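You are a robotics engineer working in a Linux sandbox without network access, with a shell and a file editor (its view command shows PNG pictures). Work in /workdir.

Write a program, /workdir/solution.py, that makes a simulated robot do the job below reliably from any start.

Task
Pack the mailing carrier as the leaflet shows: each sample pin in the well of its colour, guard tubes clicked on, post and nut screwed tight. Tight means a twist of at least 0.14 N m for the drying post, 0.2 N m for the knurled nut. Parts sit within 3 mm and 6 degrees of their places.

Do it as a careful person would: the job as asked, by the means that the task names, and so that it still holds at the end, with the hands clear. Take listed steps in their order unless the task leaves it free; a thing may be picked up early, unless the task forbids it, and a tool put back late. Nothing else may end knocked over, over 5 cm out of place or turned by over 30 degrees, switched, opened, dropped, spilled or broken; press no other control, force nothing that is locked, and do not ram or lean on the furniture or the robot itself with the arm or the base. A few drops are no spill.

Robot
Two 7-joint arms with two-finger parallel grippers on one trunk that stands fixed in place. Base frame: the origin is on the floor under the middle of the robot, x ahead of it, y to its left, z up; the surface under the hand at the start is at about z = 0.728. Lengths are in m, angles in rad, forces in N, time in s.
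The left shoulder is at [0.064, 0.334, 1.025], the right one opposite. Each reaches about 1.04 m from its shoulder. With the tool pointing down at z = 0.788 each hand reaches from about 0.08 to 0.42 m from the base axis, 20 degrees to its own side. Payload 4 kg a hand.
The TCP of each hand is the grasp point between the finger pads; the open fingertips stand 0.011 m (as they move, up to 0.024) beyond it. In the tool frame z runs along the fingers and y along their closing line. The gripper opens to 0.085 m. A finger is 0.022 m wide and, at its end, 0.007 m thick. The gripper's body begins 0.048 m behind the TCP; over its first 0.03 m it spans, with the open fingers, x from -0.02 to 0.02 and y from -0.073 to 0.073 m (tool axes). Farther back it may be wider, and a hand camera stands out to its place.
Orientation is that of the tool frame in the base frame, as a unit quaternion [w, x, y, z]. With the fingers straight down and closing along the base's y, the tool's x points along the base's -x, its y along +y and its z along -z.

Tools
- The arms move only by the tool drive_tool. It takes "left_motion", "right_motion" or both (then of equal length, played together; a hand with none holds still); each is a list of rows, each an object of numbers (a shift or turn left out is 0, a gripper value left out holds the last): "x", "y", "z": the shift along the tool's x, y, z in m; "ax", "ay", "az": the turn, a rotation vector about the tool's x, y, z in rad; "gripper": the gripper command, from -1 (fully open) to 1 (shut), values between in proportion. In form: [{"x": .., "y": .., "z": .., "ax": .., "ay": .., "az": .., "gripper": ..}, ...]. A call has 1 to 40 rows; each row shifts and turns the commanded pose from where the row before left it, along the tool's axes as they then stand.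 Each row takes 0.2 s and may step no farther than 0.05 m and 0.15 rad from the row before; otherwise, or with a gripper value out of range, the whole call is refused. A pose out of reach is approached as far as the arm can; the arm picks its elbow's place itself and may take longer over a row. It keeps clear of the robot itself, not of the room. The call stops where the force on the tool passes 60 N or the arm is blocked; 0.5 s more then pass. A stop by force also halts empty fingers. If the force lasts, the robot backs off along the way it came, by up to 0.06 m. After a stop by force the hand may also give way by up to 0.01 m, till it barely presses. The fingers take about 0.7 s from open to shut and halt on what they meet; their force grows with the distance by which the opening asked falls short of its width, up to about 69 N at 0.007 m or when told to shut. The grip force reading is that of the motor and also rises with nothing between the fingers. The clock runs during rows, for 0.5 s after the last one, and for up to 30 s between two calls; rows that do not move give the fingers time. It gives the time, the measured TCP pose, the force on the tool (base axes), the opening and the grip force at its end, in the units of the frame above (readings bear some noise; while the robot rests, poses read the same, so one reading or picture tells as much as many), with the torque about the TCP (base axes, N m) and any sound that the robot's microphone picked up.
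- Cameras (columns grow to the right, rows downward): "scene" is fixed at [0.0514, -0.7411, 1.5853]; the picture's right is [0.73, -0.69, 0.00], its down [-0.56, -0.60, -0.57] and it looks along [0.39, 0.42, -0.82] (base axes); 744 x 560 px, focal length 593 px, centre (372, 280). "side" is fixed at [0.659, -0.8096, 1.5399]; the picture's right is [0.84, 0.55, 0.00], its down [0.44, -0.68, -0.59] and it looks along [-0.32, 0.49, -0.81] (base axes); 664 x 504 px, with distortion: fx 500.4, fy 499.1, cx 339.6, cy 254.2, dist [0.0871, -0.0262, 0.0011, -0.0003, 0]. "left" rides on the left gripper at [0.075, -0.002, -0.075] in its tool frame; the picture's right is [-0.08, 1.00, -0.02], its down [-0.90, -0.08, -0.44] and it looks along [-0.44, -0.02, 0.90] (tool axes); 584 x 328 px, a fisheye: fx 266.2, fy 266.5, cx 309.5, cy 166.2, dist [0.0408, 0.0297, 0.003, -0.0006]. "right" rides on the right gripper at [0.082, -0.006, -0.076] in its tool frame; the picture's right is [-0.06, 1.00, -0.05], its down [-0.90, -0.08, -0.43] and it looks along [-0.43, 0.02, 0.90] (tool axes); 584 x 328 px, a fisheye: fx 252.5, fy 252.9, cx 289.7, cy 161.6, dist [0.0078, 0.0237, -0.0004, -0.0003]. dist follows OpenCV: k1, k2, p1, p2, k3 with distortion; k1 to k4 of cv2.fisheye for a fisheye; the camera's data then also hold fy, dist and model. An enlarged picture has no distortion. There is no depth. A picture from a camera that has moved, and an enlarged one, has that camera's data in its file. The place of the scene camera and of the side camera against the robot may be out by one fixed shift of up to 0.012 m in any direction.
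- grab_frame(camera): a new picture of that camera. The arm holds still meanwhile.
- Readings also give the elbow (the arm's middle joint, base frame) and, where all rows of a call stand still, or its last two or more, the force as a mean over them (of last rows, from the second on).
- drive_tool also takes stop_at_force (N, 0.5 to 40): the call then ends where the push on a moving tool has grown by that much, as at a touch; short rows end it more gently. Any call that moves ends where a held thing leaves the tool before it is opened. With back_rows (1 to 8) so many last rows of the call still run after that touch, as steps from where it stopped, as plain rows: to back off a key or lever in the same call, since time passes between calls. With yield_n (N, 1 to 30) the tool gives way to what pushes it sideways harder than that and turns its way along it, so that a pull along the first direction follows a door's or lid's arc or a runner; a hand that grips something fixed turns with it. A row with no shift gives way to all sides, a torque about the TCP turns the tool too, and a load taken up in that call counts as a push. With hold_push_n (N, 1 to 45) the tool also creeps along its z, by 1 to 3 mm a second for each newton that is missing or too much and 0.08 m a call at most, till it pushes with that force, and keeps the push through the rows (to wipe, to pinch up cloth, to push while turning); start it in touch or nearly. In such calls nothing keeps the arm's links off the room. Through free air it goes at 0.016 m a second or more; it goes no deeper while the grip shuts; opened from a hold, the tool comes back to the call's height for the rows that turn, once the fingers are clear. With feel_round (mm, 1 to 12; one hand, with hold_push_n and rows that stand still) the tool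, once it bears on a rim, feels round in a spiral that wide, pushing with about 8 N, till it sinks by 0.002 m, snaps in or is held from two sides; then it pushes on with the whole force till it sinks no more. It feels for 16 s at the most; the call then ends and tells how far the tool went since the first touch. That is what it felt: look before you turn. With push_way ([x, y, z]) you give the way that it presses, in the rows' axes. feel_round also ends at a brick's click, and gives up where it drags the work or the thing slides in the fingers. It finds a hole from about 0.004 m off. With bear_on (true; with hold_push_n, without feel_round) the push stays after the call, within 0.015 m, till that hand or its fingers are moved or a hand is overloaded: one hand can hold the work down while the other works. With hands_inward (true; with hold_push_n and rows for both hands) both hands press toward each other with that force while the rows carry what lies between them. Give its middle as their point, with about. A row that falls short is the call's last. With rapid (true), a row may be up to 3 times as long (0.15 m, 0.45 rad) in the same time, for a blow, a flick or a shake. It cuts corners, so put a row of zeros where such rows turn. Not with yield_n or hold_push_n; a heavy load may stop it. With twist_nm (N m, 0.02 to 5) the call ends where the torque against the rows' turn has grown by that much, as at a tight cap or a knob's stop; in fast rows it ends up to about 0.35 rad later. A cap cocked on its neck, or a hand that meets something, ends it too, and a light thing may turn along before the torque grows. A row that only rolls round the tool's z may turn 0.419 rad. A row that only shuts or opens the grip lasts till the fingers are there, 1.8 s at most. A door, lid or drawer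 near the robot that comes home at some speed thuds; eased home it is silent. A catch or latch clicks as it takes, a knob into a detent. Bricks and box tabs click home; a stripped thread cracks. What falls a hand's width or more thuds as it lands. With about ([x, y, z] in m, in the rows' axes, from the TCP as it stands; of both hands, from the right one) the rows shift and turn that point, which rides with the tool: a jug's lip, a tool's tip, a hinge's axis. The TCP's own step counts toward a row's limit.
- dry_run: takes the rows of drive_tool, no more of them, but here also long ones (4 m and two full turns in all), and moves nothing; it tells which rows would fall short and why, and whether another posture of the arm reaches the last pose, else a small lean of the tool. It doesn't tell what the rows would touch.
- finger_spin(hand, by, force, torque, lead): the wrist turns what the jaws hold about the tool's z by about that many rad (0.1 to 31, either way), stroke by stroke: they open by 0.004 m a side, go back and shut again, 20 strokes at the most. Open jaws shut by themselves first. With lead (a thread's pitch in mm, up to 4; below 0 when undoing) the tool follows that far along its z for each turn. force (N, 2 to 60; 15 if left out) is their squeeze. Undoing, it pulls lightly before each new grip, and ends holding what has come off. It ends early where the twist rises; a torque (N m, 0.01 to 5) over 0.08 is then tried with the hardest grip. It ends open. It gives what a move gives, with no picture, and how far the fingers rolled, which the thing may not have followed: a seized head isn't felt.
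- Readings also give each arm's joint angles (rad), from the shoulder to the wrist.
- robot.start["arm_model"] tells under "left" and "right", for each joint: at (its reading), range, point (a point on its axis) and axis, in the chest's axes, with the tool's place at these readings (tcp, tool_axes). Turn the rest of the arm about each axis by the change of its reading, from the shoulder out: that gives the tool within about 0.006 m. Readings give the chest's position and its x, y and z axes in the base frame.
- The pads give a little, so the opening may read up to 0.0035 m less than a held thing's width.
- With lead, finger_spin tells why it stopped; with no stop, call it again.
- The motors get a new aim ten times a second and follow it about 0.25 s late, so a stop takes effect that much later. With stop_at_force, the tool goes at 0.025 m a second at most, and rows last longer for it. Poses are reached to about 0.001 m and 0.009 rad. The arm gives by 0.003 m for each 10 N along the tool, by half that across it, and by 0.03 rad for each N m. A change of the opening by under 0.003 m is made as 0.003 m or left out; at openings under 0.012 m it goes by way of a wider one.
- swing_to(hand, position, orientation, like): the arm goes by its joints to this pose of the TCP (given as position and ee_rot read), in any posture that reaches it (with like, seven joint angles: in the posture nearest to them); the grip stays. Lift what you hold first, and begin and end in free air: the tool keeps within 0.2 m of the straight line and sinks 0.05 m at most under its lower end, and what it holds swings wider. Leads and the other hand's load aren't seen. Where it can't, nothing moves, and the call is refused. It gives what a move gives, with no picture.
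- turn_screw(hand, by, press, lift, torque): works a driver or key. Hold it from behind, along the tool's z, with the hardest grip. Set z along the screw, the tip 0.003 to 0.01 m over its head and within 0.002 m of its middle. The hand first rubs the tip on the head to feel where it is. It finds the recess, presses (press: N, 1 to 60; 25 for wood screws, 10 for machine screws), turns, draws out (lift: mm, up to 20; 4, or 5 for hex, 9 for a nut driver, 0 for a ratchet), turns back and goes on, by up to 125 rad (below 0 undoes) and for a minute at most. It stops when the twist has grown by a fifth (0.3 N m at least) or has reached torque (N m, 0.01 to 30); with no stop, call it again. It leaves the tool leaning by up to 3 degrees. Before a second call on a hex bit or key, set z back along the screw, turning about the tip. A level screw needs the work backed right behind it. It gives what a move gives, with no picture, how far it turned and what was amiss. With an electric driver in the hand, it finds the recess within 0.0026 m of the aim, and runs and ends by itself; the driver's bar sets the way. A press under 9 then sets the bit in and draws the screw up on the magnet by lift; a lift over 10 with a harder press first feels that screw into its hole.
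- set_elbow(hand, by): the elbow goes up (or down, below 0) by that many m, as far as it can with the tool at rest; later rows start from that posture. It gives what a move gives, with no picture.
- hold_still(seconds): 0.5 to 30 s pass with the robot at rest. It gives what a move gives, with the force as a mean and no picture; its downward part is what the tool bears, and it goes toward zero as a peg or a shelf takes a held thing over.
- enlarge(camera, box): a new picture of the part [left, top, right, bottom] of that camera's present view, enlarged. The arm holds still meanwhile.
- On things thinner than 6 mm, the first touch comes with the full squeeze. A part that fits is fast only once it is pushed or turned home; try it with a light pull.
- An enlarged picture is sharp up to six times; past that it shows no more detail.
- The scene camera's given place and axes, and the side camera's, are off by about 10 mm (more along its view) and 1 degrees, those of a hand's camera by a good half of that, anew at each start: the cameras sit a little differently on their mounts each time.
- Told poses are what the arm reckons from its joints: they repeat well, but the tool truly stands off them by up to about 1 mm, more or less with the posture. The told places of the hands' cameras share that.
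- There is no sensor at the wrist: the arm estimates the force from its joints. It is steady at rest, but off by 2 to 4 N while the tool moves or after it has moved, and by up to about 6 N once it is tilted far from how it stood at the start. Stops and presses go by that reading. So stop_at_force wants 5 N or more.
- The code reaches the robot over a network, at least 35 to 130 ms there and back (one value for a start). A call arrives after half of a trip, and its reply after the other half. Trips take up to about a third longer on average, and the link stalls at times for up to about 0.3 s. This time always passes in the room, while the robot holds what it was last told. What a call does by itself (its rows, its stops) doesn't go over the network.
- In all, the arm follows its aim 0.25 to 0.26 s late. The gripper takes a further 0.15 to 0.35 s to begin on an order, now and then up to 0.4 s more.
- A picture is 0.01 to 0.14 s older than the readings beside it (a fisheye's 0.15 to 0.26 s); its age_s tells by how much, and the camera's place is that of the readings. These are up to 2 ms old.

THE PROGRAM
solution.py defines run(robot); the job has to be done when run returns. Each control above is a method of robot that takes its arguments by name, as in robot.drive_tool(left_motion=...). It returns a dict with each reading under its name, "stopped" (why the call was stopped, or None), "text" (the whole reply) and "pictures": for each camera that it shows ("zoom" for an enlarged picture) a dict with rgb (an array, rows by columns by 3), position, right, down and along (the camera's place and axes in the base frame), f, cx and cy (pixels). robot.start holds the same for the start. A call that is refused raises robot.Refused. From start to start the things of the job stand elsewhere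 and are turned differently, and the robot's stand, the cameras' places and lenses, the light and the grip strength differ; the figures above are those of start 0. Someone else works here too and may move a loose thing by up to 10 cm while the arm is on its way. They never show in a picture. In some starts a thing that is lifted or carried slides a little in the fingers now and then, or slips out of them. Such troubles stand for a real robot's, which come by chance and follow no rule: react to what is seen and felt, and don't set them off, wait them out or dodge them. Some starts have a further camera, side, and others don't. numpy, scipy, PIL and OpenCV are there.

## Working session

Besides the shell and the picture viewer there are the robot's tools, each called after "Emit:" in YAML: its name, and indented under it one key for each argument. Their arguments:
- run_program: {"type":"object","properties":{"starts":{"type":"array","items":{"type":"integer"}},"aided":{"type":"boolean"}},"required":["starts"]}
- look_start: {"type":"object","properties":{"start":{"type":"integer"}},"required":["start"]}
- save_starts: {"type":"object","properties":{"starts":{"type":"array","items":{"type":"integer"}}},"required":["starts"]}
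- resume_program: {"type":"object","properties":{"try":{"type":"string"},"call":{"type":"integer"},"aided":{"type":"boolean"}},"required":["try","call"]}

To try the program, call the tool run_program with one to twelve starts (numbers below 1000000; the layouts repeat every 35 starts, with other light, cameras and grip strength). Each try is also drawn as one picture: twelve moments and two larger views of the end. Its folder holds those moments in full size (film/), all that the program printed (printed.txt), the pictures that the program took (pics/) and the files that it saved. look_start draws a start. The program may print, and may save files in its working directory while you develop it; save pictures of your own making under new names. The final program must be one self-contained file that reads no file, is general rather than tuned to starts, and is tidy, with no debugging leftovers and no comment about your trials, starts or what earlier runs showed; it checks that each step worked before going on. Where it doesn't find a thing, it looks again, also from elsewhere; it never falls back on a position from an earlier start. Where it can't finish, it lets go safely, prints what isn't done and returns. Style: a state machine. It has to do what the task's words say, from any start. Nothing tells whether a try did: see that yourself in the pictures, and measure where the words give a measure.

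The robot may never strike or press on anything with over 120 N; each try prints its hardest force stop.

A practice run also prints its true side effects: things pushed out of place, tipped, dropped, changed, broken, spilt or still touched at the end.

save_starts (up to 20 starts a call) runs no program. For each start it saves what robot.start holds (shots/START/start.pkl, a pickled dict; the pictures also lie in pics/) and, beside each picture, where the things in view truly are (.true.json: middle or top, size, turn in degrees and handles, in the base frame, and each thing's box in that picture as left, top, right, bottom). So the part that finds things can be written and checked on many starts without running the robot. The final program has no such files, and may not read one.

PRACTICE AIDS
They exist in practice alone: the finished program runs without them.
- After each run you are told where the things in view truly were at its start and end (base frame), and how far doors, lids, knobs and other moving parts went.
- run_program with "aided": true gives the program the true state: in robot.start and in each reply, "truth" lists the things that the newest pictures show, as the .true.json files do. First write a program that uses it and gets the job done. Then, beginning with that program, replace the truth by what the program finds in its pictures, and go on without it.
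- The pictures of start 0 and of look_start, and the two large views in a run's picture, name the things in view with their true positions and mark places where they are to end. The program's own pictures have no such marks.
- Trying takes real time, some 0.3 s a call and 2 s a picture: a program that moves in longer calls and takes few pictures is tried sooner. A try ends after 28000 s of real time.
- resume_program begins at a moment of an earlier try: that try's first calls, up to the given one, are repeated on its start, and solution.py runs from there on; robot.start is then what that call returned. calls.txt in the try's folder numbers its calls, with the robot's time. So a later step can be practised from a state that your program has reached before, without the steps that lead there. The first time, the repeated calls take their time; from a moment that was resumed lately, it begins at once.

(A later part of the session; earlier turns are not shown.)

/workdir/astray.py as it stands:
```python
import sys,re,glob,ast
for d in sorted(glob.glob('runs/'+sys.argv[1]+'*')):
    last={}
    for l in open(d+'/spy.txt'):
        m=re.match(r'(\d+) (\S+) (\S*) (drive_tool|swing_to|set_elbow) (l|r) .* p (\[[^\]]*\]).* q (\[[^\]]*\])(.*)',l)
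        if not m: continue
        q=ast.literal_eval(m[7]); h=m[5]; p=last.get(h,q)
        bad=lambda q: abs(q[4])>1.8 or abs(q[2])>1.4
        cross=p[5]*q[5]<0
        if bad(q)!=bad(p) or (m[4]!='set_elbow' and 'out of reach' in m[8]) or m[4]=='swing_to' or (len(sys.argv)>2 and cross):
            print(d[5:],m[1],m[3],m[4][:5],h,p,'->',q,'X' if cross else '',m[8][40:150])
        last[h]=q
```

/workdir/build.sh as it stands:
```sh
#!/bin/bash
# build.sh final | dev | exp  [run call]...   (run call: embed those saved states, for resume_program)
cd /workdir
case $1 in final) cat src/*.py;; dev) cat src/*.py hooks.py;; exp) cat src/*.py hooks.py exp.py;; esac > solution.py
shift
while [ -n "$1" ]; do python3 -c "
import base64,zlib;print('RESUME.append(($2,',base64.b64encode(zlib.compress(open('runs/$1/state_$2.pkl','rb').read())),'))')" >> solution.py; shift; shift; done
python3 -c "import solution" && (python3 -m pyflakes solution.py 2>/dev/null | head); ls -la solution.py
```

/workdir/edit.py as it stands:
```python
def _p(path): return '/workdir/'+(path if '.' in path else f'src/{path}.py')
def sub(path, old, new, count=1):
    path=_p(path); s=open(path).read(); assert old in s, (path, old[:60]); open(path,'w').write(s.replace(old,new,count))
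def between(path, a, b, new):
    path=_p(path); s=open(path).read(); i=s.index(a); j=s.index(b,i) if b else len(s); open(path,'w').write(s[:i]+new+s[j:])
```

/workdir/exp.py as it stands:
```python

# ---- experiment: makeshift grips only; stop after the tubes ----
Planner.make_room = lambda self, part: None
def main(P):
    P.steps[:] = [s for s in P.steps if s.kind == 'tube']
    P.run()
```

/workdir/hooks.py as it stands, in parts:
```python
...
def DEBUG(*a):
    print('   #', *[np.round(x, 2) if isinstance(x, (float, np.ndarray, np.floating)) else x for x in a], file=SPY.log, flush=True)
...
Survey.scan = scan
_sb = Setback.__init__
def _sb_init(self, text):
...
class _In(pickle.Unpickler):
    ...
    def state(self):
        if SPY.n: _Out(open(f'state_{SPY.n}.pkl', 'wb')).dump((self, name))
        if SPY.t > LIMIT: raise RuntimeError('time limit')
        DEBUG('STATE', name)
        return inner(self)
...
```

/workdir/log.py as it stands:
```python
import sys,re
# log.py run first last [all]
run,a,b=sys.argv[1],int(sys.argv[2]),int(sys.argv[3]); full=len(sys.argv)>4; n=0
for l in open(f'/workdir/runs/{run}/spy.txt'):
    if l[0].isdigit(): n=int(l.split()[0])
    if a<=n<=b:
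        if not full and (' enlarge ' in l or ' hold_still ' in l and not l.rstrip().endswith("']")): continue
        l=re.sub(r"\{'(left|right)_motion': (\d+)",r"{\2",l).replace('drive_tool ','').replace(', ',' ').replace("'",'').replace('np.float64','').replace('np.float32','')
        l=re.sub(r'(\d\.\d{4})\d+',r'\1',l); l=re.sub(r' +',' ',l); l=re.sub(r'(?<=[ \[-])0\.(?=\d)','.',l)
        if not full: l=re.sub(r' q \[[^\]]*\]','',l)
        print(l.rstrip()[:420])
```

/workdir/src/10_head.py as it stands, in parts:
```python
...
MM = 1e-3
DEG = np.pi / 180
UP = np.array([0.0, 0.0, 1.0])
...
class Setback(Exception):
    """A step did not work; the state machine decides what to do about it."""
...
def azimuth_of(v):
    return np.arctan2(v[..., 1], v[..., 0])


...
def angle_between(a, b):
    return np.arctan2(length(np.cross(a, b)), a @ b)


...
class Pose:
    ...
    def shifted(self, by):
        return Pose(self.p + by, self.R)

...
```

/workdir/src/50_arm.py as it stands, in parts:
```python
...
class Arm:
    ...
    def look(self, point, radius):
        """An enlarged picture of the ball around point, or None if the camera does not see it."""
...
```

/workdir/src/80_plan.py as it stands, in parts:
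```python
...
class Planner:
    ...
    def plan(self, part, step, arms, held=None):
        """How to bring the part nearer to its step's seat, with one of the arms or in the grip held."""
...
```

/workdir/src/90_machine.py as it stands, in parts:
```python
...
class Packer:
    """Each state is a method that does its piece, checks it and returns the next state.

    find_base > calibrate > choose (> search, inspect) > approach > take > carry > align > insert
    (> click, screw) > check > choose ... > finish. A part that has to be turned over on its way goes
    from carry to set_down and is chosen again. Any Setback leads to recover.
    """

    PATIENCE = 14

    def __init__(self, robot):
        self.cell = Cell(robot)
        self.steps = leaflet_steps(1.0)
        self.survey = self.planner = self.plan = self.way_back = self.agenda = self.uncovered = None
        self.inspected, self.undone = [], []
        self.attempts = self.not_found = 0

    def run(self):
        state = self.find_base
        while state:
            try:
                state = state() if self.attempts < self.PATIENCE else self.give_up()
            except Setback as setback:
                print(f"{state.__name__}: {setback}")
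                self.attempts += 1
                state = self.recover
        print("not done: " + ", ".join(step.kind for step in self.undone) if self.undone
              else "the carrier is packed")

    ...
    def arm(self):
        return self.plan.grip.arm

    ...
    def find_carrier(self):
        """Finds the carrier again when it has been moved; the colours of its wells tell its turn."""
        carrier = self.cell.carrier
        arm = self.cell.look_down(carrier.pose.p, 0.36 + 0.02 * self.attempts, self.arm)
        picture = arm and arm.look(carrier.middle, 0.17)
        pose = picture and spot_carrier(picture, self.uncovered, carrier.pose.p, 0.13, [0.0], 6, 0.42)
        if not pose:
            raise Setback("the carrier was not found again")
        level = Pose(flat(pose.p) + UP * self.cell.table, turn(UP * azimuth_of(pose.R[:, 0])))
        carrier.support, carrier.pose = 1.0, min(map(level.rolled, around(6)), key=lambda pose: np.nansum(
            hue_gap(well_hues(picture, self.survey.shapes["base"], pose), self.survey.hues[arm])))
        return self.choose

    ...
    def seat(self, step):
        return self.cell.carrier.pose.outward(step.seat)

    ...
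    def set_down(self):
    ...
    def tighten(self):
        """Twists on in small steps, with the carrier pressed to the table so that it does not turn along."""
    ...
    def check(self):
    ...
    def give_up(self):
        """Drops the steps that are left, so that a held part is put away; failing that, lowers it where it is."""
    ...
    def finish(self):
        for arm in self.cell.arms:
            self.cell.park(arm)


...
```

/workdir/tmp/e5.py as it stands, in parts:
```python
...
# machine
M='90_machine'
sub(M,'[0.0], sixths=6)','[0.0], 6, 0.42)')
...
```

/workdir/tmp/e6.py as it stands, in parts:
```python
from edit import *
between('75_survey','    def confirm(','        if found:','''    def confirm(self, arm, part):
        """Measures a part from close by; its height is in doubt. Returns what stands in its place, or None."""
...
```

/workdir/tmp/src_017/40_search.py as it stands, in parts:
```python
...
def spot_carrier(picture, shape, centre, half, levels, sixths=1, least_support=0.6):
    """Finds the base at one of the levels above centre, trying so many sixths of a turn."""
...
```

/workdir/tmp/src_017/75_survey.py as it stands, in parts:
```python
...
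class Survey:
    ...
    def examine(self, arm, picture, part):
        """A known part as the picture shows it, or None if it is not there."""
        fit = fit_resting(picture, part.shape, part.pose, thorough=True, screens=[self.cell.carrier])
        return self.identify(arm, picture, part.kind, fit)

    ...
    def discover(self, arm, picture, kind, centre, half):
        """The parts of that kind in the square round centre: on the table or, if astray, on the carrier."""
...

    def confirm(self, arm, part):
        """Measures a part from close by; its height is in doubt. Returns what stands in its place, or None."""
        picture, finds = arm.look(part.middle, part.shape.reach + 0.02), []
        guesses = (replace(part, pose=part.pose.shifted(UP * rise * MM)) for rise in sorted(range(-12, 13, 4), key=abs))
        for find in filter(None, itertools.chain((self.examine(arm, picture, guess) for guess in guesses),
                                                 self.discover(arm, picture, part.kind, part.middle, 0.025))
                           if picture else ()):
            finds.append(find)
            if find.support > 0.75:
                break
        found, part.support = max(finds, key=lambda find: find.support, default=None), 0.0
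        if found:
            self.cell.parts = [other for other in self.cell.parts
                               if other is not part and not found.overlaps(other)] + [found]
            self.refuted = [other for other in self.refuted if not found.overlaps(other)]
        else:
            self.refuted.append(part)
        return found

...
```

```bash
cd /workdir && for r in 019_start20 020_start13; do python log.py $r 690 2000 | grep -E "plan |SETBACK|stopped|close_fingers|measure_load" | cut -c1-200 | head -9; done
```

```text
 # plan tube None [ 933. -150. 736.] [ .43 -.9 0. ] right tilt 0 w 35 cost 38.9 62.2 to [.525 -.13 .76] cpu 4.79
 # plan tube None [ 933. -150. 736.] [ .43 -.9 0. ] right tilt 0 w 35 cost 38.8 62.2 to [.525 -.13 .76] cpu 4.91
 # plan tube None [ 933. -150. 736.] [ .43 -.9 -0. ] right tilt 0 w 35 cost 38.8 62.1 to [.525 -.13 .76] cpu 4.97
 # plan tube None [ 933. -150. 736.] [ .43 -.9 0. ] right tilt 0 w 35 cost 38.8 62.1 to [.525 -.13 .76] cpu 4.87
713 1031.9 take/close_fingers/grip r {1} p [.9215 -.1544 .7559] F [1.1 1.4 -.3] M [-.11 .13 -.15] w .0228 17.7
 # fit measure_load pic 5 sup .93 shown .84 moved [-.39 .14 .71] deg .99
 # plan tube None [ 933. -149. 775.] [ .41 -.91 .01] right tilt 0 w 35 cost 38.8 62.1 to [.525 -.13 .76] cpu 4.64
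 # fit measure_load pic 6 sup .91 shown .84 moved [ .1 0. -.11] deg .07
 # plan tube None [ 525. -131. 735.] [ .31 -.95 0. ] right tilt -29 w 35 cost 1.7 12.7 to [.626 -.053 .753] cpu .29
 # plan tube None [ 884. -150. 752.] [-1. .03 0. ] right tilt 52 w 54 cost 34.4 57.7 to [.512 -.083 .769] cpu 4.59
 # plan tube None [ 884. -150. 752.] [-1. .03 0. ] right tilt 52 w 54 cost 34.3 57.7 to [.512 -.083 .769] cpu 4.82
 # plan tube None [ 884. -150. 751.] [-1. .03 0. ] right tilt 52 w 54 cost 34.4 57.7 to [.512 -.083 .769] cpu 4.74
844 1211.7 take/close_fingers/grip r {1} p [.8763 -.1626 .7625] F [.2 2.5 1.2] M [-.27 -.19 .04] w .0416 40.7
 # fit measure_load pic 5 sup .75 shown .97 moved [-1.41 -.25 1.68] deg 1.28
 # plan tube None [ 884. -149. 789.] [-1. .03 -.02] right tilt 52 w 54 cost 34.4 57.7 to [.512 -.082 .77] cpu 4.56
 # fit measure_load pic 6 sup .91 shown 1.0 moved [ 1.62 -.47 -1.73] deg 1.64
 # plan tube None [518. -86. 753.] [-.8 .6 .02] right tilt -29 w 36 cost 1.7 12.6 to [.525 -.008 .77] cpu .18
 # plan tube None [ 509. -100. 752.] [-.84 .55 -0. ] right tilt -29 w 36 cost 1.8 12.8 to [.526 -.009 .77] cpu .2
```

```bash
cd /workdir && sed -i '/DEBUG(/d' src/90_machine.py && python - <<'E'
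from edit import *
sub('hooks.py',"_sb = Setback.__init__","""import sys
def _after(name, log):
    inner = getattr(Packer, name)
    def wrapper(self, *a):
        r = inner(self, *a); log(self, r, sys._getframe(1)); return r
    wrapper.__name__ = name; setattr(Packer, name, wrapper)
def _off(P): return (P.plan.part.pose.p - P.seat(P.plan.step)) / MM
_after('fasten', lambda P, r, f: DEBUG('inserted', P.plan.part.kind, _off(P)))
_after('measure_fitted', lambda P, r, f: DEBUG('fitted', P.plan.part.kind, _off(P), angle_between(P.plan.part.pose.axis, UP) / DEG, 'carrier', P.cell.carrier.pose.p / MM, azimuth_of(P.cell.carrier.pose.R[:, 0]) / DEG, P.cell.carrier.support))
_after('idle_twist', lambda P, r, f: DEBUG('idle []', r))
_after('measure_carrier', lambda P, r, f: f.f_code.co_name == 'tighten' and DEBUG('twist', f.f_locals['twists'][0], 'dragged', angle_between(f.f_locals['before'], P.cell.carrier.pose.R[:, 0]) / DEG, 'slid', f.f_locals['slid'] / MM, 'push', f.f_locals['push']))
_sb = Setback.__init__""")
between('90_machine','    """Each state is a method','    PATIENCE','''    """Each state is a method that does its piece, checks it and returns the next state.

    find_base > calibrate > find_leaflet, and then for each of the leaflet's steps:
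    choose (> search, inspect) > approach > take > carry > align > insert > fasten > check.
    From fasten, a tube goes by click (> press_cap), the post and the nut by screw > tighten.
    A part that has to be turned over or got out of the way goes from carry to set_down.
    Any Setback leads to recover (> find_carrier), and too many in a row to give_up. The end is finish.
    """

''')
sub('90_machine','''spot_carrier(picture, self.uncovered, carrier.pose.p, 0.13, [0.0], 6, 0.42)''','''spot_carrier(picture, self.uncovered, carrier.pose.p, 0.13, levels=[0.0],
                                        sixths=6, least_support=0.42)''')
between('75_survey','    def confirm(self, arm, part):','        found, part.support = max(finds','''    def close_finds(self, arm, part):
        """What a close look shows in a part's place: the part itself, whose height is in doubt, or its like."""
        picture = arm.look(part.middle, part.shape.reach + 0.02)
        if picture:
            for rise in sorted(range(-12, 13, 4), key=abs):
                yield self.examine(arm, picture, replace(part, pose=part.pose.shifted(UP * rise * MM)))
            yield from self.discover(arm, picture, part.kind, part.middle, 0.025)

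    def confirm(self, arm, part):
        """Measures a part from close by. Returns what stands in its place, or None."""
        finds = []
        for find in filter(None, self.close_finds(arm, part)):
            finds.append(find)
            if find.support > 0.75:
                break
''')
E
./build.sh dev; awk 'length>120' src/*.py | wc -l; cat src/70_calib.py; sed -n 1,91p src/30_vision.py
```

```text
-rw-r--r-- 1 agent agent 115399 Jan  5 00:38 solution.py
0
# ---------------------------------------------------------------------------------------------
# Calibration on the base
# ---------------------------------------------------------------------------------------------

def telling_views(arm, point, poses, count):
    """Picks the poses that together tell most about the camera's mount and the kit's size."""
    def information(pose):
        camera = pose @ arm.mount
        sight = point - camera.p
        slopes = np.hstack([camera.R * 5 * MM, np.cross(camera.R.T, sight).T * 0.003,
                            np.eye(3) * 0.02, sight[:, None] * 0.02]) / (0.3 * MM)
        return slopes.T @ slopes

    left, known, chosen = {pose: information(pose) for pose in poses}, np.eye(10), []
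    while left and len(chosen) < count:
        chosen.append(max(left, key=lambda pose: np.linalg.slogdet(known + left[pose])[1]))
        known = known + left.pop(chosen[-1])
    return sorted(chosen, key=lambda pose: arm.chain.posture(pose)[6], reverse=bool(arm.joints[6] > 0))


def solve_mounts(sightings, guess):
    """Finds the corrections of both cameras, the base's pose and the factor on the kit's size.

    sightings holds, for each arm, pairs of the told camera pose and the base's pose seen from it.
    """
    def unpack(x):
        corrections = [Pose(row[:3], turn(row[3:])) for row in x[:12].reshape(2, 6)]
        yaw = azimuth_of(guess.R[:, 0]) + x[15]
        return corrections, Pose(guess.p + x[12:15], turn(UP * yaw)), 1 + x[16]

    def misses(x):
        corrections, base, factor = unpack(x)
        rows = [x[:12] / np.tile(np.repeat([6 * MM, 0.01], 3), 2), x[17:] / (0.4 * MM)]
        for pairs, correction, offset in zip(sightings, corrections, (x[17:], -x[17:])):
            for told, seen in pairs:
                found = told @ correction @ Pose(seen.p * factor, seen.R)
                rows += [(found.p - base.p - offset) / (0.25 * MM), turn_vector(found.R @ base.R.T) / 0.0015]
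        return np.concatenate(rows)

    return unpack(least_squares(misses, np.zeros(20), loss="soft_l1", f_scale=2.0, x_scale=1e-3).x)


# ---------------------------------------------------------------------------------------------
# Measuring in pictures
# ---------------------------------------------------------------------------------------------

def camera_pose(data):
    axes = np.column_stack([data["right"], data["down"], data["along"]])
    return Pose(np.array(data["position"], float), Rotation.from_matrix(axes).as_matrix())


def lens_pixels(data, rays):
    """Where directions in a camera's own axes fall in its picture."""
    x, y, z = np.moveaxis(rays, -1, 0)
    if data.get("model") == "fisheye":
        across = np.maximum(np.hypot(x, y), 1e-12)
        angle = np.arctan2(across, z)
        gain = angle * np.polyval([*data["dist"][::-1], 1.0], angle ** 2) / across
    else:
        gain = 1 / np.maximum(z, 1e-6)
        if data.get("model") == "radial":
            squared = np.minimum((x * x + y * y) * gain ** 2, 1.0)
            gain = gain * (1 + data["dist"][0] * squared + data["dist"][1] * squared ** 2)
    return np.stack([x * gain * data["f"] + data["cx"] - 0.5,
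                     y * gain * data.get("fy", data["f"]) + data["cy"] - 0.5], axis=-1)


def sample(image, pixels):
    return cv2.remap(image, pixels.astype(np.float32), None, cv2.INTER_LINEAR,
                     borderMode=cv2.BORDER_REPLICATE)


class Picture:
    """A picture with the pose of its camera and, for a hand's camera, the hand that blocks the view."""

    def __init__(self, data, camera, tool=None, boxes=()):
        self.data, self.camera, self.tool, self.boxes = data, camera, tool, boxes
        self.rgb = np.ascontiguousarray(data["rgb"])
        self.size = np.array(self.rgb.shape[1::-1])

    @cached_property
    def smooth(self):
        return cv2.GaussianBlur(self.rgb.astype(np.float32), (0, 0), 0.8)

    @cached_property
    def grain(self):
        """The step between neighbouring pixels that noise alone makes."""
        return max(float(np.median(length(np.diff(self.smooth[::4], axis=1)))), 0.3)

    def pixels(self, points):
        return lens_pixels(self.data, self.camera.inward(points))

    def pixel_size(self, point):
        return self.camera.inward(point)[2] / self.data["f"]

    def hues_at(self, points):
        """The hues, in degrees, and the saturations."""
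        return cv2.cvtColor(sample(self.smooth, self.pixels(points)[None]) / 255, cv2.COLOR_RGB2HSV)[0].T[:2]

    def shows(self, points, margin=3):
        """Whether points lie in the picture and are not behind the hand."""
        pixels = self.pixels(points)
        shown = ((pixels > margin) & (pixels < self.size - 1 - margin)).all(axis=-1)
        if len(self.boxes):
            eye = self.tool.inward(self.camera.p)
            sight = self.tool.inward(points) - eye + 1e-12
            for low, high in self.boxes:
                a, b = (low - eye) / sight, (high - eye) / sight
                enter, leave = np.minimum(a, b).max(axis=-1), np.maximum(a, b).min(axis=-1)
                shown &= (enter > leave) | (enter > 1) | (leave < 0)
        return shown

    def plan_view(self, centre, half, cell):
        """The picture laid on the level plane through centre: rows run along y, columns along x."""
        steps = np.arange(-round(half / cell), round(half / cell) + 1) * cell
        points = centre + np.stack([*np.meshgrid(steps, steps), np.zeros((len(steps),) * 2)], -1)
        blur = 0.45 * cell / self.pixel_size(centre)
        image = cv2.GaussianBlur(self.smooth, (0, 0), blur) if blur > 0.8 else self.smooth
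        return sample(image, self.pixels(points)), points

    def nearest_edges(self, pixels, normals, window):
        """For each pixel, how far along its normal the likeliest edge lies, and how distinct it is."""
        steps = np.linspace(-1, 1, 2 * int(2 * window + 3) + 1) * int(2 * window + 3) / 2
        line = pixels[:, None] + normals[:, None] * steps[:, None]
        aside = (normals[:, ::-1] * [1.5, -1.5])[:, None]
        left, middle, right = (sample(self.smooth, line + k * aside) for k in (-1, 0, 1))
        profile = (left + middle + right) / 3
        slope = length(profile[:, 2:] - profile[:, :-2])
        skew = length(right - left)[:, 2:-2] / 3
        before, here, after = slope[:, :-2], slope[:, 1:-1], slope[:, 2:]
        peak = (here > before) & (here >= after) & (here > 1.6 * self.grain) & (here > 2 * skew)
        distinct = peak * here / (here + 3 * self.grain)
        best = np.argmax(distinct * np.exp(-(steps[2:-2] / window) ** 2), axis=1)
```

```bash
cd /workdir && python - <<'E'
from edit import *
sub('90_machine','except Setback as setback:','except (Setback, np.linalg.LinAlgError) as setback:')
E
./build.sh dev; cp -r src tmp/src_021
```

```text
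-rw-r--r-- 1 agent agent 115424 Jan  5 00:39 solution.py
```

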